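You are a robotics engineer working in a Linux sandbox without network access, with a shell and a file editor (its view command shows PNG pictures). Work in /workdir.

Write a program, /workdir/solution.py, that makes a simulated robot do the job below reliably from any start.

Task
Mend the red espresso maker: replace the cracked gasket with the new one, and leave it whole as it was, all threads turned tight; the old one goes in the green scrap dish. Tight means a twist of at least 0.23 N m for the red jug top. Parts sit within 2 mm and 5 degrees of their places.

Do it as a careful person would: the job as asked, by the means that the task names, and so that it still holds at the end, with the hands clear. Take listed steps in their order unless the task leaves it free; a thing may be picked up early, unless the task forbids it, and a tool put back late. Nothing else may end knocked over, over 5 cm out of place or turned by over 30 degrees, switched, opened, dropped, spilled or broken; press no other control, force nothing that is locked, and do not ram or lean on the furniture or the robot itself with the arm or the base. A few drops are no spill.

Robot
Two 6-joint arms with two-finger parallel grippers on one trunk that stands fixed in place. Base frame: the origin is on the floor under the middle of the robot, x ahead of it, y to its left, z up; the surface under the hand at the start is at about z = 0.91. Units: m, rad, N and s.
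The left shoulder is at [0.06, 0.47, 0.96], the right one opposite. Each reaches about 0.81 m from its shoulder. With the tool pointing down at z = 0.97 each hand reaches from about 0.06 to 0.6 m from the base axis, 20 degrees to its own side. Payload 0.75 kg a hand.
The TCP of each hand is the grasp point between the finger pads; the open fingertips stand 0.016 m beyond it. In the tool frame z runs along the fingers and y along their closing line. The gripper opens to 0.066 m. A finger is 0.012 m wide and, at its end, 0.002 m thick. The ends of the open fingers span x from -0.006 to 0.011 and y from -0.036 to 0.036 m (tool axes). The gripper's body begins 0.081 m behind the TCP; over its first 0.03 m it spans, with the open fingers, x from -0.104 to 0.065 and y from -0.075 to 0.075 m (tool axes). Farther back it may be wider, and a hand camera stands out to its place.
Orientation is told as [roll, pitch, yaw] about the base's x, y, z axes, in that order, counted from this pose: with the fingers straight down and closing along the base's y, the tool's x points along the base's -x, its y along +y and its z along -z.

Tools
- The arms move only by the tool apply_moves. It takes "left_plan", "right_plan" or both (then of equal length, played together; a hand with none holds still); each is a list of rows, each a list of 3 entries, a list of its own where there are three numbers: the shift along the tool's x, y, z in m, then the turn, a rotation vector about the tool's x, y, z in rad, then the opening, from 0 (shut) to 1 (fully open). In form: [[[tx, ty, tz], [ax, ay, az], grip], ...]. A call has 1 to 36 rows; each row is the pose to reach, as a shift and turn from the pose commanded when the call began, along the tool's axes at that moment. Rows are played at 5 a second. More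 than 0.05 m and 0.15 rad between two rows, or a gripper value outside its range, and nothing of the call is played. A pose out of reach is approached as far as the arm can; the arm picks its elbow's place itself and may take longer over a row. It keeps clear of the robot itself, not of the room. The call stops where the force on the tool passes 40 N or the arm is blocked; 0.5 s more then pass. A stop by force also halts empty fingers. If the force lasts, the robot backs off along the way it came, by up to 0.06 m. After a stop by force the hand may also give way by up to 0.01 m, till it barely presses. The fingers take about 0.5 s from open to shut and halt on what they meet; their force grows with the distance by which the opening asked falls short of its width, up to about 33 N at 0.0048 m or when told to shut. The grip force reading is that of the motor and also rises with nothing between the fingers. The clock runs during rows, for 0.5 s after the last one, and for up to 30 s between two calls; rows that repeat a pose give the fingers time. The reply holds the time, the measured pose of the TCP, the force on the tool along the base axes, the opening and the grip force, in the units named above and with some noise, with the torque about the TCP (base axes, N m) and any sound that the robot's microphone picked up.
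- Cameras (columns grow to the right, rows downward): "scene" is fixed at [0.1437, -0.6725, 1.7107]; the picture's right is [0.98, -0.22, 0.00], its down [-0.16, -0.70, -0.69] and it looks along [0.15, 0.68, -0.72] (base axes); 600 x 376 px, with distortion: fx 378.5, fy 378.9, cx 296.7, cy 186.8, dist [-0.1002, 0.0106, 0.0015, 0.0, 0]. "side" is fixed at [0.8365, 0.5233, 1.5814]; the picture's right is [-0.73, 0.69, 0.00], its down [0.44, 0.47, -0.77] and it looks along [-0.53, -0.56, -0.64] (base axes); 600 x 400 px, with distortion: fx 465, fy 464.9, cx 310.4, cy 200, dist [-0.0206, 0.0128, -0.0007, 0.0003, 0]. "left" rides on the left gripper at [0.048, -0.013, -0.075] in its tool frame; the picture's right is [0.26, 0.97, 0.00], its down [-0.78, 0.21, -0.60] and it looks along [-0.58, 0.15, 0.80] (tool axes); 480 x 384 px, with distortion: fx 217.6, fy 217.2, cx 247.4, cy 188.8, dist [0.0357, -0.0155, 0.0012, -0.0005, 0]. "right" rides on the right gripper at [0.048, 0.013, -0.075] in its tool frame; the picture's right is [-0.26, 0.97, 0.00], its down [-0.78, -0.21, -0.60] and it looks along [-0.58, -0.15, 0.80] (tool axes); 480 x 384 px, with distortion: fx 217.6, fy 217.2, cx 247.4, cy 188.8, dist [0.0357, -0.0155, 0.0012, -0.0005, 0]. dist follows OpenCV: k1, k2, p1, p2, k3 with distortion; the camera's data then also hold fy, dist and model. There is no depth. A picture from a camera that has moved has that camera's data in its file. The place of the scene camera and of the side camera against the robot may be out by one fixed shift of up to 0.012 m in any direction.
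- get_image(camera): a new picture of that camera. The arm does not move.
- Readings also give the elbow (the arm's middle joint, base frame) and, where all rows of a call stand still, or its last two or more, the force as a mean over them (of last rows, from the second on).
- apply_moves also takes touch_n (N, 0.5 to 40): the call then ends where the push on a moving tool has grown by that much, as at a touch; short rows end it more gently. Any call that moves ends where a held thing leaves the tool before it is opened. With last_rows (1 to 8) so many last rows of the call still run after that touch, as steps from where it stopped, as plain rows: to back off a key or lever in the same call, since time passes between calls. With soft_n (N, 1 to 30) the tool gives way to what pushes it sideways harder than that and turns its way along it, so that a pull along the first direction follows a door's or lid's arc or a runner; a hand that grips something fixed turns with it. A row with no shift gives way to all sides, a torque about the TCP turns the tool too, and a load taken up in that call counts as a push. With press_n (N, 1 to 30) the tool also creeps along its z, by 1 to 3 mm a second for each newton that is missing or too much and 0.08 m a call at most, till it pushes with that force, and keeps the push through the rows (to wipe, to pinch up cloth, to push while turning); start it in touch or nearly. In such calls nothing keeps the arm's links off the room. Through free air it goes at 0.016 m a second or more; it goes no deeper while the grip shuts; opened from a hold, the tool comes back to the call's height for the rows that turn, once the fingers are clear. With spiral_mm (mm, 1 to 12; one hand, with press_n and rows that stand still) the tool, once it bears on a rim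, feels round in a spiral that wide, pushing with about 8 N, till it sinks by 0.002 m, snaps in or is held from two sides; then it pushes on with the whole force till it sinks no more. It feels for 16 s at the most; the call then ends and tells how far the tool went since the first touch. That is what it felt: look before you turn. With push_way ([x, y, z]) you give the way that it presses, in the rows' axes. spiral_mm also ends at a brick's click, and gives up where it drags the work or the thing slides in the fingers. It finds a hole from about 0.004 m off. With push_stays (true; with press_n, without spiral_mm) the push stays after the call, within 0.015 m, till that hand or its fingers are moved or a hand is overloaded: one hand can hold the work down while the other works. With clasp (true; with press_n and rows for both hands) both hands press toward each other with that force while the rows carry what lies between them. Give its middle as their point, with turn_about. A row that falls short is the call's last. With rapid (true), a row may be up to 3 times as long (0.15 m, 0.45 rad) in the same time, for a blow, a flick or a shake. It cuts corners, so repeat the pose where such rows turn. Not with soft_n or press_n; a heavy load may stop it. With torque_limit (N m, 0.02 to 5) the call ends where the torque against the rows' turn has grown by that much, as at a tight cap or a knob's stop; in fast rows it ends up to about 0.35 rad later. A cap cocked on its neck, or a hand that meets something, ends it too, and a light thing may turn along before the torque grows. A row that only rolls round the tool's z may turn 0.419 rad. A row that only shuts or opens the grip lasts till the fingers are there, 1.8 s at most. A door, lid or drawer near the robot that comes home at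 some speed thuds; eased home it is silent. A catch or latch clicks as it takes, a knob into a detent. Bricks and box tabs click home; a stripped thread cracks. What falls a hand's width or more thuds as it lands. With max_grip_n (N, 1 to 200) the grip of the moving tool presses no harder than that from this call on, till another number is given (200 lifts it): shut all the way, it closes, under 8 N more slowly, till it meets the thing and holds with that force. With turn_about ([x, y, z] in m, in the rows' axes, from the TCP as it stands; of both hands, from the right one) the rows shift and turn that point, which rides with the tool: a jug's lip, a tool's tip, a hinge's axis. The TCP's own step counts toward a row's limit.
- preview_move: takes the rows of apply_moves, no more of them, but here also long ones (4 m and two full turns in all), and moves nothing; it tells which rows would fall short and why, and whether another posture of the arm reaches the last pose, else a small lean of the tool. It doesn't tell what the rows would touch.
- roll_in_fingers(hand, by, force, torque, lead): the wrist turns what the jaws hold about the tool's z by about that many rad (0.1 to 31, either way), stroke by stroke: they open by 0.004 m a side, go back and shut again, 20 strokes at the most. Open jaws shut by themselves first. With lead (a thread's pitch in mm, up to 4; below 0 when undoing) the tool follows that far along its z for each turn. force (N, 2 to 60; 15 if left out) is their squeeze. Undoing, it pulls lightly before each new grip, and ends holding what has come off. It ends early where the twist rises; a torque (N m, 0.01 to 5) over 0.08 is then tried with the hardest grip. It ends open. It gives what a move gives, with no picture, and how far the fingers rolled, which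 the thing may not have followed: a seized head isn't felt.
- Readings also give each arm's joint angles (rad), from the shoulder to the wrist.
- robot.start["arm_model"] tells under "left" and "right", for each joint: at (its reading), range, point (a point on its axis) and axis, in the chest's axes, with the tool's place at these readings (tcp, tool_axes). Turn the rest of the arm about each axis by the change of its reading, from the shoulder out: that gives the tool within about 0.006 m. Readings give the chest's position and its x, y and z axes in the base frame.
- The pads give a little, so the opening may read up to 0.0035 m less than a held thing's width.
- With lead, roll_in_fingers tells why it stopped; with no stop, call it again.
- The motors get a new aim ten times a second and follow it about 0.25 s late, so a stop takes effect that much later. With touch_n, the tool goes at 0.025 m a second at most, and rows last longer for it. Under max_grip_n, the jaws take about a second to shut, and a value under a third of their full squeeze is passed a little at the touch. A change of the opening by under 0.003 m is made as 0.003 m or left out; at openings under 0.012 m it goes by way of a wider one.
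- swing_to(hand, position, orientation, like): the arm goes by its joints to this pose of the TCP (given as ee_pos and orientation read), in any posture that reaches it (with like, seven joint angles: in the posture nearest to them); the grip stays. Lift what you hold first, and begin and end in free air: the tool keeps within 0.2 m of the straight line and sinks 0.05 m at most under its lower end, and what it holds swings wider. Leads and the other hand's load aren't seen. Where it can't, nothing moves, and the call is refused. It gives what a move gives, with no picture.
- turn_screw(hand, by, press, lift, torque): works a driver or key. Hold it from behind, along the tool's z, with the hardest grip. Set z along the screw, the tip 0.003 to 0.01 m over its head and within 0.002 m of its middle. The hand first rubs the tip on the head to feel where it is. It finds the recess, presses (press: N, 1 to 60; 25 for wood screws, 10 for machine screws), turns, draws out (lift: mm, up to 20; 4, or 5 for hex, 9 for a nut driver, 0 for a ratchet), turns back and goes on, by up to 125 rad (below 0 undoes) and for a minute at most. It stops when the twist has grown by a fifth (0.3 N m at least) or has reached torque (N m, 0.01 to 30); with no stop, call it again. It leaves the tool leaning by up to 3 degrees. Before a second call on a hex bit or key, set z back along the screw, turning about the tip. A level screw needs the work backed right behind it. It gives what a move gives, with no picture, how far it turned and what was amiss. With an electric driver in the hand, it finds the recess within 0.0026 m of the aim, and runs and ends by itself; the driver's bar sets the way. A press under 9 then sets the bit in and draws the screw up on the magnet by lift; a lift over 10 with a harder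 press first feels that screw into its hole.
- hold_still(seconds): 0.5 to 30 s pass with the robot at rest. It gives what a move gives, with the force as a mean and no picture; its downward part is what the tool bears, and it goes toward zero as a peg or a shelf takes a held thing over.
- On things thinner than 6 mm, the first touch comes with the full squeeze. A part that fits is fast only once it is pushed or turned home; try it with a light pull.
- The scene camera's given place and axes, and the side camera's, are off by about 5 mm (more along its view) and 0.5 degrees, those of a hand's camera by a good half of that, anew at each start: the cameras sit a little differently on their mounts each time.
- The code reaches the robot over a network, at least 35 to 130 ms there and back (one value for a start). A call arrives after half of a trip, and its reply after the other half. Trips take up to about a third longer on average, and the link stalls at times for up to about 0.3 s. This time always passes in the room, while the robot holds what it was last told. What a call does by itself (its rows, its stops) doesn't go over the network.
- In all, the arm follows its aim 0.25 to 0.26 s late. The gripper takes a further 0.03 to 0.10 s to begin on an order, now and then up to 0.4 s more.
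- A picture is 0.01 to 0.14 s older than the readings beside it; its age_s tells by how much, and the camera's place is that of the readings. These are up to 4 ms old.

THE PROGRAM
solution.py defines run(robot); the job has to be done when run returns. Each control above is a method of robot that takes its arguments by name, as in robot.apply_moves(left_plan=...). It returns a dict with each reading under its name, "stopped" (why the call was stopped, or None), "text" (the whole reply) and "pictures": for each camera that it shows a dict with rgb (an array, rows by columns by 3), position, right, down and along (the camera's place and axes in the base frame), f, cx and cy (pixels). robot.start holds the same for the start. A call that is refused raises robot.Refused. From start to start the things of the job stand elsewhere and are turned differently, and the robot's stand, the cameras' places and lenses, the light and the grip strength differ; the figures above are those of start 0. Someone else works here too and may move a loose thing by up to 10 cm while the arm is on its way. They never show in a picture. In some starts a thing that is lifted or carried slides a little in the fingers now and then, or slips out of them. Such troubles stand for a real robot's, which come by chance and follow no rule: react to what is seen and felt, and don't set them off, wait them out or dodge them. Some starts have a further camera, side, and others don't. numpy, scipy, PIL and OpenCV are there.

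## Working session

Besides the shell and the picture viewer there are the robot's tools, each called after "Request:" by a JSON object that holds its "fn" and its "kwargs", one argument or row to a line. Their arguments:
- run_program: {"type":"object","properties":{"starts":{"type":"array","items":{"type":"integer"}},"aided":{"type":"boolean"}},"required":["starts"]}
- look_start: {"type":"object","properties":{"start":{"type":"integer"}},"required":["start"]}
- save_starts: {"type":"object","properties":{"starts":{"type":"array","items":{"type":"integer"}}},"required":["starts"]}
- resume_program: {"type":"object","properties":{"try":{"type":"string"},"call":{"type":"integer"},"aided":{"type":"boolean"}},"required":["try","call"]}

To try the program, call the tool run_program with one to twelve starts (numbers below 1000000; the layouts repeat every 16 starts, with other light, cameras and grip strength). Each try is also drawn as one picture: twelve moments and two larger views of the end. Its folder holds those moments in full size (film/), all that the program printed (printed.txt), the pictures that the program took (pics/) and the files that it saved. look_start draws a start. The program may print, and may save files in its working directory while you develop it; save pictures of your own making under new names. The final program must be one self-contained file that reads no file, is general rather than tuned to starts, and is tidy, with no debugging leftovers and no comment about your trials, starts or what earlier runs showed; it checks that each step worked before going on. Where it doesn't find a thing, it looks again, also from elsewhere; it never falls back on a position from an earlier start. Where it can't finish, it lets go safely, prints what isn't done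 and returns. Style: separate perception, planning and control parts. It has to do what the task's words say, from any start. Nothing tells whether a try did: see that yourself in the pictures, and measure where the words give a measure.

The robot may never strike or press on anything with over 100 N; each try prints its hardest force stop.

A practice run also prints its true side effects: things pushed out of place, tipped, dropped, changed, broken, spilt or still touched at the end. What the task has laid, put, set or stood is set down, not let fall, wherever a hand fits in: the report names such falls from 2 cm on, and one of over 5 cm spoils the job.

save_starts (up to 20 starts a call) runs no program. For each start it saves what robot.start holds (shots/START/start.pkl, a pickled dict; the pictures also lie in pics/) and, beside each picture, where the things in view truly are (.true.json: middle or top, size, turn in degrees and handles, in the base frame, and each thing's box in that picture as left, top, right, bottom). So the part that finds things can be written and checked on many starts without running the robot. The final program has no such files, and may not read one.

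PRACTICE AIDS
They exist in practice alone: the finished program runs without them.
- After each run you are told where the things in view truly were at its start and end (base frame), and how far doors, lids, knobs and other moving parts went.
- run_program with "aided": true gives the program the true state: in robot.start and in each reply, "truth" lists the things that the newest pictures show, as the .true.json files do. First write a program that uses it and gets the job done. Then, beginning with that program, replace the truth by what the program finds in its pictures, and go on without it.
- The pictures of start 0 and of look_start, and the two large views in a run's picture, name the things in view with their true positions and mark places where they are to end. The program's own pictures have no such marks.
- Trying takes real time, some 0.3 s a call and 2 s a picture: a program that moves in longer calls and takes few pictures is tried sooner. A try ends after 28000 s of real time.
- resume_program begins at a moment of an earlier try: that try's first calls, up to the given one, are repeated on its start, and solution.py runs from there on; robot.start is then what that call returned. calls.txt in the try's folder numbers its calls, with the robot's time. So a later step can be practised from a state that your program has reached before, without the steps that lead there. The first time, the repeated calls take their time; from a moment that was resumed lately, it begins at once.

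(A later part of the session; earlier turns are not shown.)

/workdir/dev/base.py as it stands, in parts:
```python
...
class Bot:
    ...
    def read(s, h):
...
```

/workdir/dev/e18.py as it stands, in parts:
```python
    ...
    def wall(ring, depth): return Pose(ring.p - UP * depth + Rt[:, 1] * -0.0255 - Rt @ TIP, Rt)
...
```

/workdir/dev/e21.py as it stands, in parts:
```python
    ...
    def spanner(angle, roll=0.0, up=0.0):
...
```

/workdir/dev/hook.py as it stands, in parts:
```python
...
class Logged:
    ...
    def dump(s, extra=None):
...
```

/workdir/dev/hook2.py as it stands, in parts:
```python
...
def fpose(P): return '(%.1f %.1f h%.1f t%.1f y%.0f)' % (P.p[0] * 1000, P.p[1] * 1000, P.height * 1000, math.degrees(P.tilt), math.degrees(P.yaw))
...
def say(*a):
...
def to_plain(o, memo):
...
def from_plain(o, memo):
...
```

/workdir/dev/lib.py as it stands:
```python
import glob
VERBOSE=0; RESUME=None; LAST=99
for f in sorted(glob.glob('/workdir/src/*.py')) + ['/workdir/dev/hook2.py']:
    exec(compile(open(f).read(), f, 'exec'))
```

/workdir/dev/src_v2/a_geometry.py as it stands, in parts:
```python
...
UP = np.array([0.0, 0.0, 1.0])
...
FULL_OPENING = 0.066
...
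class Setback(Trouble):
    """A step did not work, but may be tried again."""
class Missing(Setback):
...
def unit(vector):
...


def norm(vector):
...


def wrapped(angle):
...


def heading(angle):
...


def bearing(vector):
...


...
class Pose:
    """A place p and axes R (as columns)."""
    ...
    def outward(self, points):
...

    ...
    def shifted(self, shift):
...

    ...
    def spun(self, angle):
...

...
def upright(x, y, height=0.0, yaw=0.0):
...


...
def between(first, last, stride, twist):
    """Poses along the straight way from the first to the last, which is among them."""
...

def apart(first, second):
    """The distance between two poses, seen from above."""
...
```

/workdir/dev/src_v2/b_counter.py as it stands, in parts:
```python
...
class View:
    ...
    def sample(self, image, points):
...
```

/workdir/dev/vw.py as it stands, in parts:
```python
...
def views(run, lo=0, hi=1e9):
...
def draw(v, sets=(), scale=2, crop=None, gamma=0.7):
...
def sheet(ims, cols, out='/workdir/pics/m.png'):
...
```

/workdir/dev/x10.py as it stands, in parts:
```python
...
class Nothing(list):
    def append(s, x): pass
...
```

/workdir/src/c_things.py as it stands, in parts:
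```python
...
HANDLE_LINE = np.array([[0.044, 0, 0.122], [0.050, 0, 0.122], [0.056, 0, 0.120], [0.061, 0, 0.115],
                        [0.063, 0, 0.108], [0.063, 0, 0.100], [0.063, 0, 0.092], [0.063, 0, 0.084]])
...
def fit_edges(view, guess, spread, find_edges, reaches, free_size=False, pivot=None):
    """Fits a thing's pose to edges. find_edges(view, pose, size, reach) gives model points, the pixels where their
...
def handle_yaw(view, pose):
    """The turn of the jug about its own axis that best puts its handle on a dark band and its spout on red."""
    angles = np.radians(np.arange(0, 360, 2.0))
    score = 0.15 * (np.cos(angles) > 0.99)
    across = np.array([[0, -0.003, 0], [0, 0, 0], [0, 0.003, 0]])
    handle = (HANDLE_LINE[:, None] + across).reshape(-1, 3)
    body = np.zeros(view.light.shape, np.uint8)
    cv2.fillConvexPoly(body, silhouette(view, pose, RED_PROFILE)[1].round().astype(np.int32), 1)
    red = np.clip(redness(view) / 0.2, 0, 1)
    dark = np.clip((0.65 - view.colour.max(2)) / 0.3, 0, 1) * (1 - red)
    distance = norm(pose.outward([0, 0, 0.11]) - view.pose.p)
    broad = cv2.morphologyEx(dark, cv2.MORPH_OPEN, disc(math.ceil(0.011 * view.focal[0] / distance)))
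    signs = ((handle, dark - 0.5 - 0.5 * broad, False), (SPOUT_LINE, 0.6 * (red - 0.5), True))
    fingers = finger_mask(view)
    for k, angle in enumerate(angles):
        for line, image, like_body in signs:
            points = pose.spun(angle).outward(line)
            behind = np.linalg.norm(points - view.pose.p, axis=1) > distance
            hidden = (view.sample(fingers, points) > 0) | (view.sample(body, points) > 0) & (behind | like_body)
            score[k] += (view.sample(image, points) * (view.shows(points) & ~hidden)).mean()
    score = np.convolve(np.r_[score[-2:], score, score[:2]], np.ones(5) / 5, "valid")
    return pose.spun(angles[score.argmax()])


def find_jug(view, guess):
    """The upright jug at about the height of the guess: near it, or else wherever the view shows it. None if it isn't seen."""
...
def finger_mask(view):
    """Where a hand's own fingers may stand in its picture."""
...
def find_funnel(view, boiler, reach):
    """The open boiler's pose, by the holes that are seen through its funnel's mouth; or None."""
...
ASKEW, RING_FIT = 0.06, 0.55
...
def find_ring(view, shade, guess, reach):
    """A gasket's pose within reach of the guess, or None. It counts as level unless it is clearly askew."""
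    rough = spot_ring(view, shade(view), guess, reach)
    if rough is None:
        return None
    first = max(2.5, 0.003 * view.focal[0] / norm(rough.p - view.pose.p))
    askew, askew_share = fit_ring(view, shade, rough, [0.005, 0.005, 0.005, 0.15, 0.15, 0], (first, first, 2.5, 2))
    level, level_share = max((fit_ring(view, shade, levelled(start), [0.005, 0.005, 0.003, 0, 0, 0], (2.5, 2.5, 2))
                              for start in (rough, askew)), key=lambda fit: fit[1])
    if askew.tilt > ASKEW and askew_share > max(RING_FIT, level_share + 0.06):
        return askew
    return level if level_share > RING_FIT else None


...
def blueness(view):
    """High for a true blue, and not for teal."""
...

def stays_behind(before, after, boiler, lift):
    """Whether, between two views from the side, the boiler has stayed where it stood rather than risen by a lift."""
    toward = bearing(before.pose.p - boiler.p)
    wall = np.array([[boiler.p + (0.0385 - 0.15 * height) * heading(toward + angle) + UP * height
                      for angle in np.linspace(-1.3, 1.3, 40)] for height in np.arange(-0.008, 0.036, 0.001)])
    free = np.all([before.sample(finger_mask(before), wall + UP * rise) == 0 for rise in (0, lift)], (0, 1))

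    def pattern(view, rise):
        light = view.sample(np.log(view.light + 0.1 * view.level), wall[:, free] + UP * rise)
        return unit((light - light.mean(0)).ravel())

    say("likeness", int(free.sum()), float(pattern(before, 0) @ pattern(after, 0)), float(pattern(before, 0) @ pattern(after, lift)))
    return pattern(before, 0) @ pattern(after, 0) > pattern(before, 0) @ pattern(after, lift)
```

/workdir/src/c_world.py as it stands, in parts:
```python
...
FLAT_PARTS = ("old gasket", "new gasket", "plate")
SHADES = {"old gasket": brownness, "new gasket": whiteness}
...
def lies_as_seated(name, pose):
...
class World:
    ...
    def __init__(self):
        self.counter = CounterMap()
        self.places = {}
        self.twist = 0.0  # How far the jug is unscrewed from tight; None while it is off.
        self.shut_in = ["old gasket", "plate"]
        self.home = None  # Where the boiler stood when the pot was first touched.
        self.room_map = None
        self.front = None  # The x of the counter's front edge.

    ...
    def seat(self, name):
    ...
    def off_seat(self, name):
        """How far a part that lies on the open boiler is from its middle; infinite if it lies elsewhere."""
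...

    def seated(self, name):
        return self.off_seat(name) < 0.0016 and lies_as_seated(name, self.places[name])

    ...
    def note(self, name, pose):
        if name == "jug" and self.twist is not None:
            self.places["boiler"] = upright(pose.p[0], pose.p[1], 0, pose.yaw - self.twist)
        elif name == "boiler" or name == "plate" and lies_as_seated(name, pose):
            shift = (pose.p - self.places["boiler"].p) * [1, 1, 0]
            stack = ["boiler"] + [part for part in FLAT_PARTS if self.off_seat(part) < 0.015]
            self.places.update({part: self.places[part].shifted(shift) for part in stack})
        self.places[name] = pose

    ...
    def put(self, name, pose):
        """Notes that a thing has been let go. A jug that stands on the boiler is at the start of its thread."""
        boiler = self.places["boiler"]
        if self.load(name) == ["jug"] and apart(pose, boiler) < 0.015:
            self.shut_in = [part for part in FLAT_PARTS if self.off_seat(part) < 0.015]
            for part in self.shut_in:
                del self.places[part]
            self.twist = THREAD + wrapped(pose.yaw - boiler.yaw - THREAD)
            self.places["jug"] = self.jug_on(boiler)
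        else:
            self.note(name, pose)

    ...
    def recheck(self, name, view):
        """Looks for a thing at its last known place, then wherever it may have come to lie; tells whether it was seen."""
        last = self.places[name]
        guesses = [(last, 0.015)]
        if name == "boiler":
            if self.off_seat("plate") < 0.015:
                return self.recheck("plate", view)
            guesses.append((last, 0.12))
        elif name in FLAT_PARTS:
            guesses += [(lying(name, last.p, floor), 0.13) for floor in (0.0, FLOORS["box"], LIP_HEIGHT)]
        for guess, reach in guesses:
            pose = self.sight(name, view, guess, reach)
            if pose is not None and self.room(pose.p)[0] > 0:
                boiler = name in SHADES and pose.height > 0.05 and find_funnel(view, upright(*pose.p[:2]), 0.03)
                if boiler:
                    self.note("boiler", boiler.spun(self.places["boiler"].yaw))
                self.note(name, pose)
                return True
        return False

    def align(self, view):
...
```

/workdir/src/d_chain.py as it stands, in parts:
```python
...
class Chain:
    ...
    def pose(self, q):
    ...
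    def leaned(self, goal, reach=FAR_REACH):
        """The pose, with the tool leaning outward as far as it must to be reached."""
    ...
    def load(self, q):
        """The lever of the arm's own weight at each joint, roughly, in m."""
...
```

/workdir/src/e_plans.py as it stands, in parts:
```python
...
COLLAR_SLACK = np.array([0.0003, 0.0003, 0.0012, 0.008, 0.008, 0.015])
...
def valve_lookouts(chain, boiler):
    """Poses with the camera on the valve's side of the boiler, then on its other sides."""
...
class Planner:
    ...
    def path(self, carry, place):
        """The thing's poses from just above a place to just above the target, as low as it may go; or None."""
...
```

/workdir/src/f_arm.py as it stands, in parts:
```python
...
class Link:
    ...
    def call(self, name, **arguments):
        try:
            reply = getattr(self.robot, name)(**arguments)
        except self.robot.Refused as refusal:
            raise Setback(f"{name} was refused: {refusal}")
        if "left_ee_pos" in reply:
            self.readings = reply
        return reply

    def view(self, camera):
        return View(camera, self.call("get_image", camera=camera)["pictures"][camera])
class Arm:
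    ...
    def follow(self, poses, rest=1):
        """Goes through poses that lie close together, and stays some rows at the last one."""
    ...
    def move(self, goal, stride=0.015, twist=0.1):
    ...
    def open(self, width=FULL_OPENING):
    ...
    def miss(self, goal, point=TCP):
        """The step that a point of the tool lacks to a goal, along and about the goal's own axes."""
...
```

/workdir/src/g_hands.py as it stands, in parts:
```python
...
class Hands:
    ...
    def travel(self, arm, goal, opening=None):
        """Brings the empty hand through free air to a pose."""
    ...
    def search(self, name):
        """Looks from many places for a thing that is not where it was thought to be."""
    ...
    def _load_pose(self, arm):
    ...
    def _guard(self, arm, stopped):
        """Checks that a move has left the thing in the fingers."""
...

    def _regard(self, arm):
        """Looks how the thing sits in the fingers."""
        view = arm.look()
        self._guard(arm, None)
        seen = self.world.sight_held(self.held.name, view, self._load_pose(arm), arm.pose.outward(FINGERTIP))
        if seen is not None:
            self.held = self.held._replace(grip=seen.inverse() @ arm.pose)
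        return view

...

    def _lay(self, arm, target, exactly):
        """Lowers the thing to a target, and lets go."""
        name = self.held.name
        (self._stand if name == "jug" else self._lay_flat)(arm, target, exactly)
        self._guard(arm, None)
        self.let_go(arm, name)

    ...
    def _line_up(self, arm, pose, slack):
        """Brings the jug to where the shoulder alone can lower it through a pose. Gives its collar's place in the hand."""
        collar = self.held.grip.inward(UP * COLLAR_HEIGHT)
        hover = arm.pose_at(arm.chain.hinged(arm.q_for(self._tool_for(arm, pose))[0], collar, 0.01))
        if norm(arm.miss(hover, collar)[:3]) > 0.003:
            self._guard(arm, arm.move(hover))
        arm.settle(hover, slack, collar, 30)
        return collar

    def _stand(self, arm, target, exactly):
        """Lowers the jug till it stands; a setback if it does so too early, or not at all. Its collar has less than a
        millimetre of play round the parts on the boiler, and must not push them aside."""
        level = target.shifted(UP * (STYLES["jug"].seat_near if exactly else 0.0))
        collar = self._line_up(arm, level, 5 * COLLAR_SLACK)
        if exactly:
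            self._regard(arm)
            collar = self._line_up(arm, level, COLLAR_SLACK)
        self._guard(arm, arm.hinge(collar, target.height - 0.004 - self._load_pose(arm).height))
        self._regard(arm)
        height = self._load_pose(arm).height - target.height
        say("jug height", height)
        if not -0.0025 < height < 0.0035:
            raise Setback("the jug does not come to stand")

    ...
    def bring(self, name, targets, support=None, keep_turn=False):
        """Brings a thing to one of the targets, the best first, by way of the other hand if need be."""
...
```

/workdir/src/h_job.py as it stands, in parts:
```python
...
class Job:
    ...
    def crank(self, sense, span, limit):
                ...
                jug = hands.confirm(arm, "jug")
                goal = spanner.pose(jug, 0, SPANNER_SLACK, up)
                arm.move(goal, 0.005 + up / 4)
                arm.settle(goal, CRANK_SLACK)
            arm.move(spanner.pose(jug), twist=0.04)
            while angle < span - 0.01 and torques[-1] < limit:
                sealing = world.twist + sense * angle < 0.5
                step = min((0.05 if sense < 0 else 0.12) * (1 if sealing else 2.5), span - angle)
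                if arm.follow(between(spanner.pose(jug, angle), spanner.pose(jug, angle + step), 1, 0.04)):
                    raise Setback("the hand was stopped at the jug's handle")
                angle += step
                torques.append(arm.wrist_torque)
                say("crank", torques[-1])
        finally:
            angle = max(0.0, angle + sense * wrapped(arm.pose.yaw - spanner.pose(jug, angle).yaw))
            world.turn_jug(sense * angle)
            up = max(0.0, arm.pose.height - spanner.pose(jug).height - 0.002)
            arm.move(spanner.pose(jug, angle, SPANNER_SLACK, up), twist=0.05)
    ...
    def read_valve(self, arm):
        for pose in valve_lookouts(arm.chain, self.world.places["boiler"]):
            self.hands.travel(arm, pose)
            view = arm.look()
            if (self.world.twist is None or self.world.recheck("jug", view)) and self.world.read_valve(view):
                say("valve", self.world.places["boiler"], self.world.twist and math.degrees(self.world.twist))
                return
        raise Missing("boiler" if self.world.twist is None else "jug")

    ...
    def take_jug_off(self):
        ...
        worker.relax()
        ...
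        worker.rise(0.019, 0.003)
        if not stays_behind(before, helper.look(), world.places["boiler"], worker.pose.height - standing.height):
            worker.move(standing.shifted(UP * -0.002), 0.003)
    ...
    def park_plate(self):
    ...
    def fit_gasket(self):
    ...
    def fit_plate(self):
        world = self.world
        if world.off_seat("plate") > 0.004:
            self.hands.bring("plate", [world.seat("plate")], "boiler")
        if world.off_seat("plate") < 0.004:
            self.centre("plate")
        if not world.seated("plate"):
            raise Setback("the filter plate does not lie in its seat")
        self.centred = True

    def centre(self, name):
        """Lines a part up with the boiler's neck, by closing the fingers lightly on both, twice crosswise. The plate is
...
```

```bash
cd /workdir; grep -H -E "SOUND|left the tool" runs/04[2-9]*/printed.txt runs/05*/printed.txt | cut -c1-170 | head -40; python3 - <<'EOF'
import pickle,glob,re,collections
c=collections.Counter()
for f in sorted(glob.glob('/workdir/runs/05[12]*/log.pkl')):
    for n,name,k,r in pickle.load(open(f,'rb')):
        t=r.get('text','')
        for line in t.splitlines():
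            key=re.sub(r'[-\d\.]+','#',line)[:70]
            c[key]+=1
for k,v in c.most_common()[:60]: print(v,k)
EOF
```

```text
runs/042_start2/printed.txt:145 STOPPED stopped in row 3 (left hand): the held thing left the tool; the commanded pose is now the measured one
runs/042_start2/printed.txt:226 STOPPED stopped in row 12 (left hand): the held thing left the tool; the commanded pose is now the measured one
runs/042_start2/printed.txt:284 STOPPED stopped in row 5 (left hand): the held thing left the tool; the commanded pose is now the measured one
runs/042_start2/printed.txt:301 STOPPED stopped in row 5 (left hand): the held thing left the tool; the commanded pose is now the measured one
runs/042_start2/printed.txt:319 STOPPED stopped in row 6 (left hand): the held thing left the tool; the commanded pose is now the measured one
runs/042_start3/printed.txt:172 STOPPED stopped in row 3 (left hand): the held thing left the tool; the commanded pose is now the measured one
runs/042_start4/printed.txt:165 STOPPED stopped in row 3 (left hand): the held thing left the tool; the commanded pose is now the measured one
runs/042_start4/printed.txt:172 STOPPED stopped in row 5 (left hand): the held thing left the tool; the commanded pose is now the measured one
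runs/043_start11/printed.txt:145 STOPPED stopped in row 3 (left hand): the held thing left the tool; the commanded pose is now the measured one
runs/043_start13/printed.txt:144 STOPPED stopped in row 4 (left hand): the held thing left the tool; the commanded pose is now the measured one
runs/043_start14/printed.txt:213 STOPPED stopped in row 1 (left hand): the held thing left the tool; the commanded pose is now the measured one
runs/043_start14/printed.txt:225 STOPPED stopped in row 3 (left hand): the held thing left the tool; the commanded pose is now the measured one
runs/043_start2/printed.txt:147 STOPPED stopped in row 7 (left hand): the held thing left the tool; the commanded pose is now the measured one
runs/043_start5/printed.txt:202 STOPPED stopped in row 3 (left hand): the held thing left the tool; the commanded pose is now the measured one
runs/048_start1/printed.txt:167 STOPPED stopped in row 3 (left hand): the held thing left the tool; the commanded pose is now the measured one
runs/048_start1/printed.txt:185 STOPPED stopped in row 3 (left hand): the held thing left the tool; the commanded pose is now the measured one
runs/048_start4/printed.txt:129 STOPPED stopped in row 10 (left hand): the held thing left the tool; the commanded pose is now the measured one
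runs/049_start3/printed.txt:152 STOPPED stopped in row 3 (left hand): the held thing left the tool; the commanded pose is now the measured one
runs/050_start1/printed.txt:250 STOPPED stopped in row 17 (left hand): the held thing left the tool; the commanded pose is now the measured one
runs/050_start1/printed.txt:264 SOUND heard: thud
runs/050_start2/printed.txt:241 STOPPED stopped in row 20 (left hand): the held thing left the tool; the commanded pose is now the measured one
runs/051_start1/printed.txt:236 STOPPED stopped in row 3 (right hand): the held thing left the tool; the commanded pose is now the measured one
runs/052_start16/printed.txt:125 STOPPED stopped in row 3 (left hand): the held thing left the tool; the commanded pose is now the measured one
runs/052_start17/printed.txt:1122 STOPPED stopped in row 3 (right hand): the held thing left the tool; the commanded pose is now the measured one
runs/052_start21/printed.txt:175 STOPPED stopped in row 3 (left hand): the held thing left the tool; the commanded pose is now the measured one
runs/052_start23/printed.txt:162 STOPPED stopped in row 3 (left hand): the held thing left the tool; the commanded pose is now the measured one
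runs/052_start29/printed.txt:149 STOPPED stopped in row 3 (left hand): the held thing left the tool; the commanded pose is now the measured one
runs/052_start30/printed.txt:179 STOPPED stopped in row 3 (left hand): the held thing left the tool; the commanded pose is now the measured one
13151 clock: #
13151 left_ee_pos: [#, #, #]
13151 left_orientation: [#, #, #]
13151 left_force: [#, #, #]
13151 left_torque: [#, #, #]
13151 left_opening: #
13151 left_grasp_force: #
13151 left_joint angles: [#, #, #, #, #, #, #]
13151 left_elbow: [#, #, #]
13151 right_ee_pos: [#, #, #]
13151 right_orientation: [#, #, #]
13151 right_force: [#, #, #]
13151 right_torque: [#, #, #]
13151 right_opening: #
13151 right_grasp_force: #
13151 right_joint angles: [#, #, #, #, #, #, #]
13151 right_elbow: [#, #, #]
13151 chest position: [#, #, #]
13151 chest axes: [[#, #, #], [#, #, #], [#, #, #]]
9137 left joints allow a turn about the tool's z of: [#, #]
2419 taken
2187 stops so far: #, the hardest at # N
1940 right joints allow a turn about the tool's z of: [#, #]
1725 left_mean force: [#, #, #]
1725 right_mean force: [#, #, #]
6 stopped in row # (left hand): the force on the tool passed its limit a
5 stopped in row # (left hand): the held thing left the tool; the comman
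2 stopped in row # (right hand): the held thing left the tool; the comma
```

```bash
cd /workdir; sed -n '/^236/,/^3[0-9][0-9] == STEP/p;' runs/050_start1/printed.txt | head -20 | cut -c1-200; grep -n -B6 -A12 "left the tool" runs/050_start1/printed.txt | cut -c1-200; echo; grep -n -B4 -A8 "left the tool" runs/050_start2/printed.txt | cut -c1-200; echo; grep -B3 -A8 "left the tool" runs/048_start4/printed.txt | cut -c1-200; echo;  grep -B3 -A3 "left the tool" runs/042_start2/printed.txt | cut -c1-160
```

```text
14-75 crank 1.0800 0.0432 0.0624 T [0.362, 0.148, 1.014] y-39.0 t0 [0.96, 1.067] T [0.37, 0.14, 0.939] y-101.0 t0 [0.91, 0.968]
15-76 crank 1.2500 0.0833 0.0624 T [0.361, 0.146, 1.014] y-29.0 t0 [0.96, 1.067] T [0.37, 0.14, 0.939] y-101.0 t0 [0.91, 0.968]
16-80 == STEP 2 x pics 18 266s clock 117.6000
17-134 CYCLE o top 575 604 over [-2.3, 1.8] set 540 495 [-2.3, 2.8] t2 | 25:506 46:505 64:593 81:582 | 58:047 19:037:08 -9:037:21 | back 7:037 18:037 39:048 50:048 plate/gasket [[-0.2, -0.7], [-0.2, -
18-185 CYCLE - top 578 593 over [0.2, -0.8] set 540 593 [0.2, 0.2] t0 | 23:593 48:592 72:482 96:482 | 57:047 18:037:03 15:037:18 | back 0:037 3:037 19:037 30:048 plate/gasket [[-0.0, 0.6], [-0.3, -0.1
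19-231 CYCLE ol top 577 593 over [2.6, -1.6] set 540 593 [0.6, -0.6] t0 | 1:593 0:593 1:593 0:593 | 65:047 26:037:13 12:037:17 | back 1:037 1:037 0:037 1:037 plate/gasket [[0.5, 1.0], [0.4, 0.3]]
20:250 STOPPED stopped in row 17 (left hand): the held thing left the tool; the commanded pose is now the measured one
21-264 SOUND heard: thud
22-316 CYCLE ow top 1 556 over [-73.8, 0.3] z-144 set 361 556 [-73.8, 0.3] t86 | 0:556 0:556 0:556 0:556 | 540:556 540:556:19 | back 0:556 0:556 0:556 0:556 plate/gasket [[-1.0, 35.1], [-1.1, 32.0]]
23-322    recheck jug False (305.6 269.8 h6.0 t0.0 y-91) T [0.128, 0.186, 0.865] y89.0 t86 [0.815, 0.916]
24-322 == TROUBLE the jug is not where it was
25-  File "solution.py", line 2492, in run
26-    say('== STEP', k, what, 'pics', ROBOT.pics, '%.0fs' % (time.time() - t0), 'clock', job.link.readings['clock']); save(job, 'state%d.pkl' % k); job.persist(step)
27-                                                                                                                                                  ~~~~~~~~~~~^^^^^^
28-  File "solution.py", line 2372, in persist
29-    return step()
30-  File "solution.py", line 2578, in guarded
31-    except Setback as e: raise Trouble(str(e))
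32-                         ^^^^^^^^^^^^^^^^^^^^^

15-76 == STEP 2 x pics 18 252s clock 108.6000
16-125 CYCLE ol top 575 593 over [0.7, 1.8] set 540 504 [-0.3, 0.8] t1 | 3:593 8:593 9:593 9:593 | 54:049 27:048:09 | back 9:047 19:048 40:048 51:047 plate/gasket [[-0.1, -0.4], [-0.0, 0.6]]
17-173 CYCLE o top 578 593 over [0.5, -1.3] set 540 593 [0.5, -0.3] t1 | 23:592 47:582 71:582 95:482 | 50:048 18:037:17 17:037:23 | back 0:037 8:037 30:047 41:048 plate/gasket [[-0.6, 0.2], [-0.4, 0.6
18-226 CYCLE - top 575 593 over [0.8, -1.2] set 539 593 [-0.2, -0.2] t0 | 24:592 49:582 74:482 97:482 | 56:048 18:037:08 -8:936:15 | back 1:936 1:936 1:948 1:937 plate/gasket [[-0.9, 1.0], [-0.0, 0.8]
19:241 STOPPED stopped in row 20 (left hand): the held thing left the tool; the commanded pose is now the measured one
20-277 == TROUBLE the left arm does not reach
21-  File "solution.py", line 2492, in run
22-    say('== STEP', k, what, 'pics', ROBOT.pics, '%.0fs' % (time.time() - t0), 'clock', job.link.readings['clock']); save(job, 'state%d.pkl' % k); job.persist(step)
23-                                                                                                                                                  ~~~~~~~~~~~^^^^^^
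24-  File "solution.py", line 2372, in persist
25-    return step()
26-  File "solution.py", line 2578, in guarded
27-    except Setback as e: raise Trouble(str(e))

113 jug height -0.0000
117 == STEP 2 plate pics 26 393s clock 176.5000
117 carry plate left True (515.0 450.0 h3.1 t0.0 y45)
129 STOPPED stopped in row 10 (left hand): the held thing left the tool; the commanded pose is now the measured one
132 SETBACK the plate is not where it was
134 carry plate left True (515.0 450.0 h3.1 t0.0 y45)
153 == STEP 3 scrap pics 33 476s clock 227.9000
172    settle True 11 [ 0.9 -0.1 -0.1] mm [-0.1 -0.5 -0. ] deg
173 pinch 0.0006 0.0617 0.0620 0.0038 14.4000
182 pinch 0.0009 0.0617 0.0624 0.0046 13.6000
186 carry old gasket left True (396.0 356.0 h7.5 t0.0 y0)
204 == STEP 4 gasket pics 41 605s clock 301.0000

113 carry plate left True (500.0 405.0 h3.1 t0.0 y45)
134 == STEP 3 put the cracked gasket in the dish pics 30 399s clock 196.0000
144 pinch 0.0002 0.0622 0.0624 0.0036 13.6000
145 STOPPED stopped in row 3 (left hand): the held thing left the tool; the commanded pose is now the measured one
156    settle True 7 [-0.5 -0.   0.2] mm [-1.3  0.7 -0.1] deg
157 pinch 0.0005 0.0622 0.0633 0.0000 26.0000
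167    settle True 7 [ 1.9 -0.4  0.1] mm [-1.2 -0.5  0.5] deg
--
189 carry new gasket left True (353.7 192.6 h62.5 t0.0 y15)
215 == STEP 5 put the filter plate back pics 44 579s clock 306.9000
215 carry plate left True (352.8 192.4 h64.4 t0.0 y15)
226 STOPPED stopped in row 12 (left hand): the held thing left the tool; the commanded pose is now the measured one
229 SETBACK the plate is not where it was
231 carry plate left True (352.8 192.4 h64.4 t0.0 y-15)
258 centre 0.0568
--
272 == STEP 6 put the jug back pics 55 704s clock 387.0000
274 valve (354.2 191.1 h0.0 t0.0 y27) None
274 carry jug left True (354.2 191.1 h6.0 t0.0 y-119)
284 STOPPED stopped in row 5 (left hand): the held thing left the tool; the commanded pose is now the measured one
287 SETBACK the jug is not where it was
292 valve (354.2 191.1 h0.0 t0.0 y26) None
292 carry jug left True (354.2 191.1 h6.0 t0.0 y-120)
301 STOPPED stopped in row 5 (left hand): the held thing left the tool; the commanded pose is now the measured one
304 SETBACK the jug is not where it was
309 valve (354.2 191.1 h0.0 t0.0 y26) None
309 carry jug left True (354.2 191.1 h6.0 t0.0 y-119)
319 STOPPED stopped in row 6 (left hand): the held thing left the tool; the commanded pose is now the measured one
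322 SETBACK the jug is not where it was
325    recheck jug False (307.5 113.7 h-49.0 t0.0 y123) T [0.092, 0.038, 0.87] y-77.0 t87 [0.821, 0.918]
327    recheck jug False (307.5 113.7 h-49.0 t0.0 y123) T [0.092, 0.038, 0.87] y-77.0 t87 [0.821, 0.918]
```

```bash
cd /workdir; cat > dev/q7.py <<'EOF'
exec(open('/workdir/dev/vw.py').read())
ims=[]
for run, lo, hi in (('052_start30', 100, 112), ('052_start30', 485, 495), ('052_start26', 100, 110)):
  for v in views(run, lo, hi):
    t = [t for t in v.truth if 'red jug top' in t['name']]
    if not t: continue
    t = t[0]; yaw = math.radians(t['yaw']+180); c = np.array(t['centre']) - 0.0113*heading(yaw)
    g = upright(c[0], c[1], t['foot_top_z'][0] - 0.959, yaw)
    j = find_jug(v, g)
    print(run, v.n, v.camera, fpose(g), j and fpose(j))
    if j: ims.append(draw(v, [(j.outward(HANDLE_LINE), (0,255,0))], 0.8))
sheet(ims, 4)
EOF
python3 dev/q7.py
```

```text
052_start30 104 left (379.7 137.6 h4.0 t0.0 y-3) (378.2 134.7 h2.5 t0.0 y-87)
052_start30 108 left (379.7 137.6 h4.0 t0.0 y-3) (377.8 136.3 h3.7 t0.0 y-3)
052_start30 111 left (379.7 137.6 h4.0 t0.0 y-3) (377.6 136.1 h3.7 t0.0 y-3)
052_start30 488 left (373.7 144.5 h6.0 t0.0 y-162) (372.1 142.5 h5.2 t0.0 y-78)
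052_start30 492 left (373.7 144.5 h6.0 t0.0 y-162) (371.9 143.4 h5.7 t0.0 y-164)
052_start30 495 left (373.7 144.5 h6.0 t0.0 y-162) (372.1 143.5 h5.7 t0.0 y-164)
052_start26 100 left (344.7 99.4 h1.0 t0.0 y24) (345.7 100.9 h6.3 t0.0 y24)
052_start26 107 left (342.7 89.4 h4.0 t0.0 y24) (344.2 88.2 h4.0 t0.0 y22)
052_start26 110 left (342.7 89.4 h4.0 t0.0 y24) (344.1 88.2 h4.4 t0.0 y22)
```

View /workdir/pics/m.png

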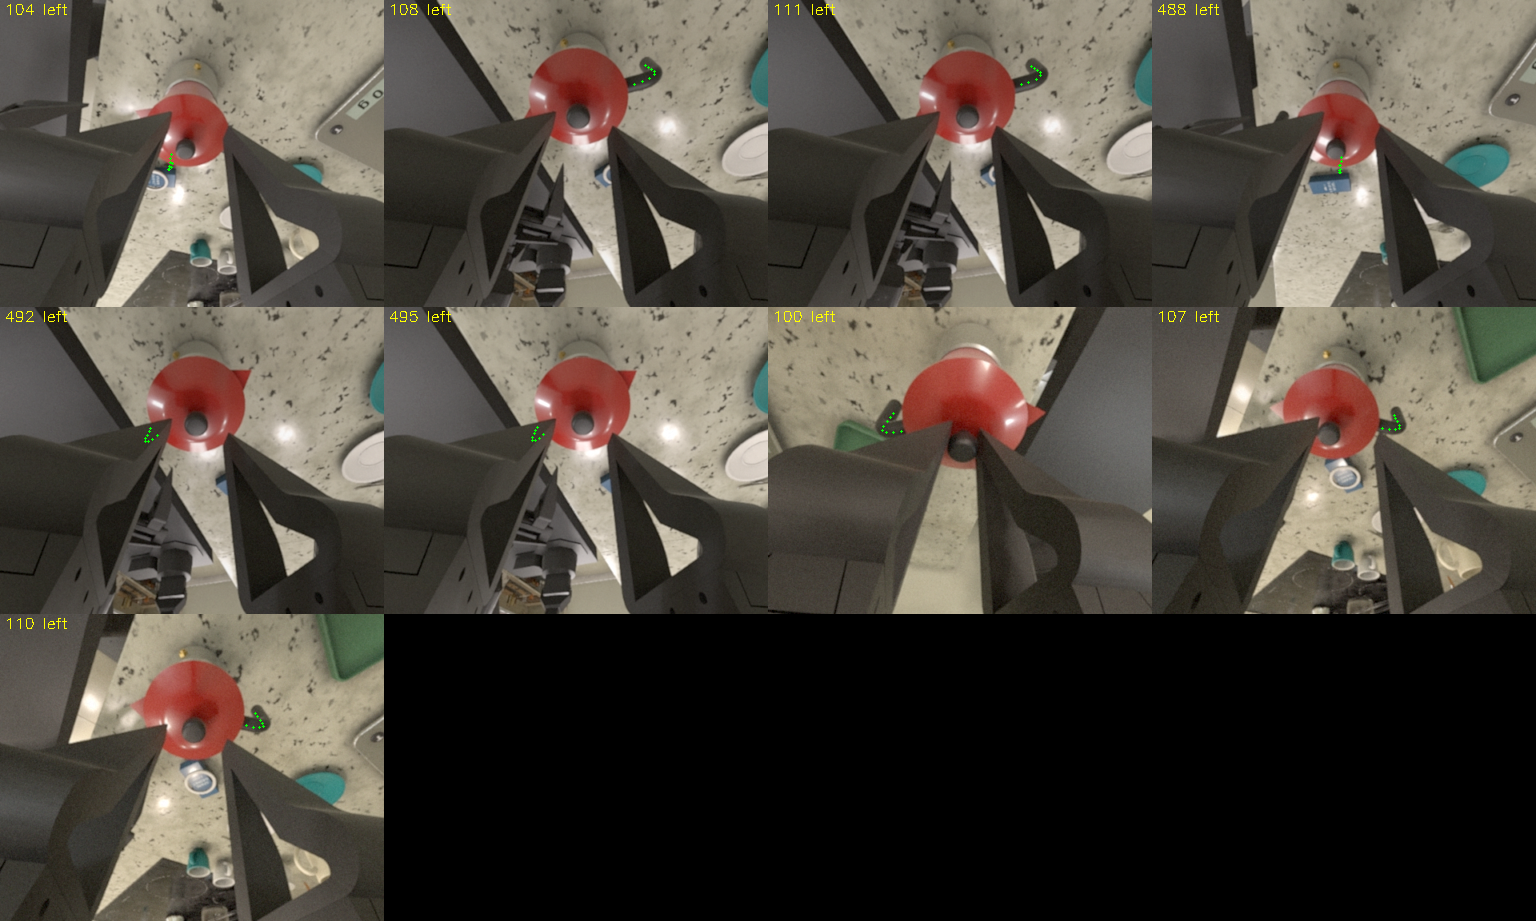

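```bash
cd /workdir; cp -r src dev/src_v3; cat > dev/q8.py <<'EOF'
exec(open('/workdir/dev/vw.py').read())
import os
if not os.path.exists('/tmp/jugviews.pk'):
  f = open('/tmp/jugviews.pk','wb')
  for d in sorted(glob.glob('/workdir/runs/052_*')):
    run = d.split('/')[-1]
    for v in views(run, 14, 700):
      t = [t for t in (v.truth or []) if 'red jug top' in t['name']]
      if not t or not v.located or t[0]['tilt'] > 2 or v.opening < 0.02: continue
      t = t[0]; yaw = math.radians(t['yaw']+180); c = np.array(t['centre']) - 0.0113*heading(yaw)
      g = upright(c[0], c[1], t['foot_top_z'][0] - 0.959, yaw)
      if apart(g, v.tool) > 0.05 or v.tool.R[2,2] > -0.8: continue
      j, _, share = fit_edges(v, g, [0.01, 0.01, 0.002, 0, 0, 0], jug_edges, (25, 15, 8, 4, 3))
      if share > 0.6: v.truth = None; pickle.dump((run, to_plain(v, {}), j.p, j.R), f)
  f.close()
f = open('/tmp/jugviews.pk','rb'); n = 0; bad = []; ims = []; errs=[]
while f.peek(1):
    run, d, p, R = pickle.load(f); v = from_plain(d, {}); g = Pose(p, R); n += 1
    e = [math.degrees(wrapped(handle_yaw(v, g.spun(a)).yaw - g.yaw)) for a in (0.0, 1.3)]
    rel = math.degrees(wrapped(g.yaw - bearing(v.pose.p - g.p)))
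    errs.append(e)
    if max(map(abs, e)) > 9:
        print(run, v.n, 'op %.3f' % v.opening, 'h %.0f' % (1000*(v.tool.height - g.height)), 'rel %.0f' % rel, np.round(e))
        ims.append(draw(v, [(g.spun(math.radians(e[0] if abs(e[0]) > 9 else e[1])).outward(HANDLE_LINE), (0,255,0))], 0.6))
errs=np.abs(errs); print(n, (errs > 9).sum(0), np.percentile(errs[:,0], [50,90,99]))
ims and sheet(ims[:20], 5)
EOF
time timeout 550 python3 dev/q8.py
```

```text
052_start24 602 op 0.033 h 162 rel 59 [   0. -162.]
052_start25 100 op 0.033 h 192 rel -112 [   0. -158.]
052_start25 576 op 0.066 h 178 rel -40 [   2. -128.]
052_start30 104 op 0.033 h 191 rel -112 [-84. -84.]
052_start30 488 op 0.033 h 189 rel 104 [84. 80.]
448 [2 5] [0. 2. 2.]
real	2m13.149s
user	2m12.286s
sys	0m0.809s
```

```bash
cd /workdir; diff -rq src dev/src_v3; python3 - <<'EOF'
import re
def sub(f, old, new, count=1):
    s = open('src/'+f).read()
    assert s.count(old) >= 1, (f, old)
    assert count != 1 or s.count(old) == 1, (f, old, s.count(old))
    open('src/'+f, 'w').write(s.replace(old, new))

# 1 stays_behind
sub('c_things.py', '''    """Whether, between two views from the side, the boiler has stayed where it stood rather than risen by a lift."""''',
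 '''    """Whether the boiler's foot looks the same in two views from the side."""''')
sub('c_things.py', 'def stays_behind(before, after, boiler, lift):', 'def stays_behind(before, after, boiler):')
s = open('src/c_things.py').read()
i = s.index('    free = np.all([before.sample(finger_mask(before)')
s = s[:i] + '''    wall = wall[:, np.all(before.sample(finger_mask(before), wall) == 0, 0)]

    def pattern(view):
        light = view.sample(np.log(view.light + 0.1 * view.level), wall)
        return unit((light - light.mean(0)).ravel())

    say("likeness", float(pattern(before) @ pattern(after)))
    return pattern(before) @ pattern(after) > 0.85

'''
open('src/c_things.py','w').write(s)
sub('h_job.py', 'world.places["boiler"], worker.pose.height - standing.height):', 'world.places["boiler"]):')

# 2 askew rings on the boiler
sub('c_things.py', '''It counts as level unless it is clearly askew."""''', '''Low down it counts as level unless it is clearly askew."""''')
sub('c_things.py', '''    if askew.tilt > ASKEW and askew_share > max(RING_FIT, level_share + 0.06):''',
 '''    if askew.tilt > ASKEW and askew_share > max(RING_FIT, level_share + (0.06 if askew.height < 0.05 else -0.05)):''')

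# handle: neutral dark only
sub('c_things.py', '''    dark = np.clip((0.65 - view.colour.max(2)) / 0.3, 0, 1) * (1 - red)''',
 '''    dark = np.clip((0.65 - view.colour.max(2)) / 0.3, 0, 1) * (1 - red) * np.clip(1 - blueness(view), 0, 1)''')

# 3 the stack follows a seated part
sub('c_world.py', '''        elif name == "boiler" or name == "plate" and lies_as_seated(name, pose):
            shift = (pose.p - self.places["boiler"].p) * [1, 1, 0]
            stack = ["boiler"] + [part for part in FLAT_PARTS if self.off_seat(part) < 0.015]
            self.places.update({part: self.places[part].shifted(shift) for part in stack})
''', '''        elif name == "boiler":
            shift = pose.p - self.places["boiler"].p
            self.places.update({part: self.places[part].shifted(shift) for part in self.stack()})
''')
sub('c_world.py', '''    def seated(self, name):''', '''    def stack(self):
        """The parts that lie on the open boiler, from the bottom up."""
        return [part for part in FLAT_PARTS if self.off_seat(part) < 0.02]

    def seated(self, name):''')
sub('c_world.py', '''            self.shut_in = [part for part in FLAT_PARTS if self.off_seat(part) < 0.015]''', '''            self.shut_in = self.stack()''')
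sub('c_world.py', '''            if self.off_seat("plate") < 0.015:
                return self.recheck("plate", view)
''', '''            if self.stack():
                return self.recheck(self.stack()[-1], view)
''')
sub('c_world.py', '''                boiler = name in SHADES and pose.height > 0.05 and find_funnel(view, upright(*pose.p[:2]), 0.03)
                if boiler:
                    self.note("boiler", boiler.spun(self.places["boiler"].yaw))
                self.note(name, pose)
                return True
        return False
''', '''                if name in FLAT_PARTS and pose.height > 0.05:
                    self._note_boiler_under(name, pose, view)
                self.note(name, pose)
                return True
        return False

    def _note_boiler_under(self, name, pose, view):
        """The boiler is where its funnel shows through a gasket, or else right under a part that lies as if seated."""
        under = upright(*pose.p[:2], 0, self.places["boiler"].yaw)
        boiler = name in SHADES and find_funnel(view, under, 0.03) or lies_as_seated(name, pose) and under
        if boiler:
            self.note("boiler", boiler)
''')
EOF
grep -n "self.centred\|support\|valve_lookouts" src/*.py
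```

```text
src/e_plans.py:152:def valve_lookouts(chain, boiler):
src/g_hands.py:165:    def _aim(self, arm, target, support):
src/g_hands.py:167:        if support is None or self.held.name == "jug":
src/g_hands.py:170:        over, before = arm.pose, self.world.places[support]
src/g_hands.py:173:        if not self.world.recheck(support, self._regard(arm)):
src/g_hands.py:174:            raise Missing(support)
src/g_hands.py:175:        shift = self.world.places[support].p - before.p
src/g_hands.py:177:            raise Setback(f"the {support} has moved")
src/g_hands.py:223:    def deliver(self, target, support=None):
src/g_hands.py:231:            target = self._aim(arm, target, support)
src/g_hands.py:232:            self._lay(arm, target, support == "boiler")
src/g_hands.py:243:    def bring(self, name, targets, support=None, keep_turn=False):
src/g_hands.py:249:            self.deliver(carry.target, support if last_leg else None)
src/h_job.py:23:        self.centred = False  # Whether nothing has come near the plate since it was centred.
src/h_job.py:180:        for pose in valve_lookouts(arm.chain, self.world.places["boiler"]):
src/h_job.py:259:        self.centred = True
src/h_job.py:290:            if not self.centred:
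src/h_job.py:292:            self.centred = False
```

```bash
cd /workdir; cat > dev/ed.py <<'EOF'
def sub(f, old, new):
    s = open('/workdir/src/'+f).read()
    assert s.count(old) == 1, (f, old, s.count(old))
    open('/workdir/src/'+f, 'w').write(s.replace(old, new))
EOF
python3 - <<'EOF'
exec(open('/workdir/dev/ed.py').read())
s = open('src/g_hands.py').read()
a, b = s.index('    def _aim(self'), s.index('    def _lay(self')
s = s[:a] + '''    def _glances(self, arm):
        """Poses from which the hand looks past the flat part in its fingers, at what lies under it."""
        back = unit(arm.pose.R[:, 0] * [-1, -1, 0])
        shifts = [0.035 * back, 0.035 * back + 0.02 * UP]
        if self.held.name in SHADES:
            shifts = [np.zeros(3), 0.012 * unit((arm.pose.p - self._load_pose(arm).p) * [1, 1, 0])] + shifts
        return [arm.chain.leaned(arm.pose.shifted(shift)) for shift in shifts]

    def _aim(self, arm, target, support):
        """The target, moved along with what the thing is to lie on."""
        world, over = self.world, arm.pose
        if support is None or self.held.name == "jug":
            self._regard(arm)
            return target
        world.note(self.held.name, self._load_pose(arm))
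        before = world.places[support]
        for pose in self._glances(arm):
            self._shift(arm, pose)
            if world.recheck(support, self._regard(arm)):
                break
        else:
            raise Missing(support)
        shift = world.places[support].p - before.p
        if norm(shift) > 0.02:
            raise Setback(f"the {support} has moved")
        self._shift(arm, over)
        return target.shifted(shift)

''' + s[b:]
open('src/g_hands.py','w').write(s)
sub('g_hands.py', '''    def _regard(self, arm):''', '''    def _shift(self, arm, goal):
        if norm(goal.p - arm.pose.p) > 0.003:
            self._guard(arm, arm.move(goal))

    def _regard(self, arm):''')
sub('g_hands.py', '''        if norm(arm.miss(hover, collar)[:3]) > 0.003:
            self._guard(arm, arm.move(hover))
''', '''        if norm(arm.miss(hover, collar)[:3]) > 0.003:
            self._guard(arm, arm.move(hover))
''')
sub('g_hands.py', '''            collar = self._line_up(arm, level, COLLAR_SLACK)
''', '''            collar = self._line_up(arm, level, COLLAR_SLACK)
            self.world.lined_up = False
''')
sub('c_world.py', '''        self.home = None  #''', '''        self.lined_up = False  # Whether the parts on the boiler are centred, and nothing has come near them since.
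        self.home = None  #''')
sub('h_job.py', '''        self.centred = False  # Whether nothing has come near the plate since it was centred.
''', '')
sub('h_job.py', '''        if world.off_seat("plate") > 0.004:
            self.hands.bring("plate", [world.seat("plate")], "boiler")
        if world.off_seat("plate") < 0.004:
            self.centre("plate")
        if not world.seated("plate"):
            raise Setback("the filter plate does not lie in its seat")
        self.centred = True
''', '''        if "plate" not in world.stack():
            self.fit_gasket()
            self.hands.bring("plate", [world.seat("plate")], "boiler")
        if world.off_seat("plate") < 0.004:
            self.centre("plate")
        world.lined_up = world.seated("plate")
        if not world.lined_up:
            self.park_plate()
            self.hands.search("new gasket")
            raise Setback("the filter plate does not lie in its seat")
''')
sub('h_job.py', '''            if not self.centred:
                self.fit_plate()
            self.centred = False
''', '''            if not world.lined_up:
                self.fit_plate()
''')
sub('h_job.py', '''        for pose in valve_lookouts(arm.chain, self.world.places["boiler"]):
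            self.hands.travel(arm, pose)
''', '''        for pose in valve_lookouts(arm.chain, self.world.places["boiler"], self.world.twist):
            self.hands.travel(arm, pose, FULL_OPENING)
''')
sub('e_plans.py', '''def valve_lookouts(chain, boiler):
    """Poses with the camera on the valve's side of the boiler, then on its other sides."""
    for side in boiler.yaw + math.pi / 2 + np.radians([0, -90, 90, 180]):
''', '''def valve_lookouts(chain, boiler, twist):
    """Poses with the camera on the valve's side of the boiler, somewhat toward the jug's handle; then on other sides."""
    toward_handle = 0.0 if twist is None else np.clip(wrapped(twist - math.pi / 2) / 2, -0.5, 0.5)
    for side in boiler.yaw + math.pi / 2 + toward_handle + np.radians([0, -90, 90, 180]):
''')
sub('f_arm.py', '''        try:
            reply = getattr(self.robot, name)(**arguments)
        except self.robot.Refused as refusal:
            raise Setback(f"{name} was refused: {refusal}")
        if "left_ee_pos" in reply:
            self.readings = reply
        return reply
''', '''        """A refused call has moved nothing, and is tried again: a way for a swing may be found another time."""
        for tries_left in reversed(range(4)):
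            try:
                reply = getattr(self.robot, name)(**arguments)
            except self.robot.Refused as refusal:
                if not tries_left:
                    raise Setback(f"{name} was refused: {refusal}")
            else:
                self.readings = reply if "left_ee_pos" in reply else self.readings
                return reply
''')
sub('h_job.py', '''                if arm.follow(between(spanner.pose(jug, angle), spanner.pose(jug, angle + step), 1, 0.04)):
                    raise''', '''                poses = between(spanner.pose(jug, angle), spanner.pose(jug, angle + step), 1, 0.04)
                if arm.follow(poses) and arm.follow(poses[-1:], 2):
                    raise''')
EOF
cat dev/lib.py; sed -n 1,135p src/d_chain.py
```

```text
import glob
VERBOSE=0; RESUME=None; LAST=99
for f in sorted(glob.glob('/workdir/src/*.py')) + ['/workdir/dev/hook2.py']:
    exec(compile(open(f).read(), f, 'exec'))
# ----------------------------------------------------------------------------
# Planning: the arms' kinematics
# ----------------------------------------------------------------------------

JOINTS = [0, 1, 3, 4, 5, 6]
STIFFNESS = np.array([125.0, 280.0, 250.0, 95.0, 90.0, 11.0])
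FAR_REACH, FULL_REACH = 0.592, 0.603
TCP = np.zeros(3)


class Chain:
    """An arm's kinematics, from the model that the robot gives."""

    def __init__(self, start, hand):
        model = start["arm_model"][hand]
        chest = Pose(start["chest position"], squared_up(np.array(start["chest axes"]).T))
        self.zero = np.array(model["at"])[JOINTS]
        self.axes = unit(np.array(model["axis"])[JOINTS]) @ chest.R.T
        self.points = chest.outward(np.array(model["point"])[JOINTS])
        self.tool = chest @ Pose(model["tcp"], squared_up(np.array(model["tool_axes"]).T))
        self.limits = np.array(model["range"])[JOINTS]
        self.shoulder = self.points[1]
        tool, axes, points = self.links(np.zeros(6))
        self.sense = math.copysign(1, axes[0, 2])
        self.upper_arm, self.forearm = norm(points[2] - points[1]), norm(points[4] - points[2])
        self.elbow_set = math.atan2(points[2, 0] - points[1, 0], points[2, 2] - points[1, 2])
        self.wrist = tool.inward(points[4])

    def links(self, q):
        """The tool's pose, and each joint's axis and a point on it."""
        R, shift, axes, points = np.eye(3), np.zeros(3), [], []
        for axis, point, angle in zip(self.axes, self.points, q - self.zero):
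            axes.append(R @ axis)
            points.append(R @ point + shift)
            r = turn(axis * angle)
            shift = shift + R @ (point - r @ point)
            R = R @ r
        return Pose(shift, R) @ self.tool, np.array(axes), np.array(points)

    def pose(self, q):
        return self.links(q)[0]

    def jacobian(self, q, point=TCP):
        """The tool's pose, and how each joint shifts and turns a point of the tool."""
        pose, axes, points = self.links(q)
        return pose, np.vstack([np.cross(axes, pose.outward(point) - points).T, axes.T])

    def hinged(self, q, point, height):
        """The joint angles at which a point of the tool is higher by so much, with only the shoulder turned."""
        return q + np.eye(6)[1] * height / self.jacobian(q, point)[1][2, 1]

    def solve(self, goal, q):
        """Joint angles near q for a pose, and by how much they miss it."""
        q, weight = np.array(q, float), np.repeat([1.0, 0.2], 3)
        for _ in range(60):
            pose, jacobian = self.jacobian(q)
            miss, jacobian = pose.step_to(goal) * weight, jacobian * weight[:, None]
            if norm(miss) < 2e-6:
                break
            step = np.linalg.solve(jacobian.T @ jacobian + 2e-5 * np.eye(6), jacobian.T @ miss)
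            q = np.clip(q + step * min(1, 0.3 / (np.abs(step).max() + 1e-12)), self.limits[:, 0], self.limits[:, 1])
        return q, norm(miss)

    def stretch(self, goal):
        """How far the wrist is from the shoulder at a pose."""
        return norm(goal.outward(self.wrist) - self.shoulder)

    def posture(self, goal, reach=FAR_REACH):
        """Joint angles for a pose, with the elbow up and well within the joints' ranges; None if there are none."""
        offset = goal.outward(self.wrist) - self.shoulder
        a, b, c = self.upper_arm, self.forearm, norm(offset)
        if not 0.22 < c < reach:
            return None
        swivel, lean = bearing(offset), math.acos(offset[2] / c)
        upper = lean - math.acos((a * a + c * c - b * b) / (2 * a * c)) - self.elbow_set
        fore = lean + math.acos((b * b + c * c - a * a) / (2 * b * c))
        hand = (turn(UP * swivel) @ turn([0, fore, 0])).T @ goal.R
        flip = math.copysign(1, hand[0, 2])
        q = np.array([swivel, upper, fore - upper, math.atan2(flip * hand[1, 2], flip * hand[0, 2]),
                      flip * math.acos(np.clip(hand[2, 2], -1, 1)), math.atan2(flip * hand[2, 1], -flip * hand[2, 0])])
        q[[0, 3, 5]] *= self.sense
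        return q if (q > self.limits[:, 0] + 0.15).all() and (q < self.limits[:, 1] - 0.15).all() else None

    def leaned(self, goal, reach=FAR_REACH):
        """The pose, with the tool leaning outward as far as it must to be reached."""
        axis = np.cross(heading(bearing(goal.p - self.shoulder)), UP)
        for angle in np.arange(0, 1.1, 0.04):
            pose = goal.swung(goal.p, axis * angle)
            if self.stretch(pose) < reach:
                break
        return pose

    def tucked(self, q, share):
        """The arm drawn up and back by a share of the way to its rest."""
        shoulder, elbow = share * (np.array([-0.35, 1.55]) - q[1:3])
        wrist = np.clip(q[4] - (shoulder + elbow) * math.cos(q[3]), -1.7, 2.05)
        return np.array([q[0], q[1] + shoulder, q[2] + elbow, q[3], wrist, q[5]])

    def give(self, q, force):
        """How far the commands must lie beyond the joints for the tool to press down with a force."""
        return -force * self.jacobian(q)[1][2] / STIFFNESS

    def load(self, q):
        """The lever of the arm's own weight at each joint, roughly, in m."""
        pose, axes, points = self.links(q)
        masses = ((1, (points[1] + points[2]) / 2, 0.25), (2, points[3], 0.3), (4, pose.outward([0, 0, -0.11]), 0.45))
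        lever = np.zeros(6)
        for last, centre, share in masses:
            lever[:last + 1] -= share * np.cross(axes[:last + 1], centre - points[:last + 1])[:, 2]
        return lever


JOINT_SCATTER = np.array([0.0010, 0.0013, 0.0022, 0.0016, 0.0022, 0.0014])


def best_joint_step(effect, miss):
    """A joint that is moved at all lands with some scatter, so only those move that are worth it."""
    options = []
    for code in range(1, 64):
        used = np.array([bool(code >> k & 1) for k in range(6)])
        step = np.zeros(6)
        step[used] = np.linalg.solve(effect[:, used].T @ effect[:, used] + np.eye(used.sum()) / 0.05 ** 2,
                                     effect[:, used].T @ miss)
        left = miss - effect @ step
        cost = (left ** 2).sum() + ((effect * JOINT_SCATTER * used) ** 2).sum() + norm(step / 0.05) ** 2
        options.append((max(np.abs(left).max(), 0.7), float(cost), code, step))
    return min(options)[3]
```

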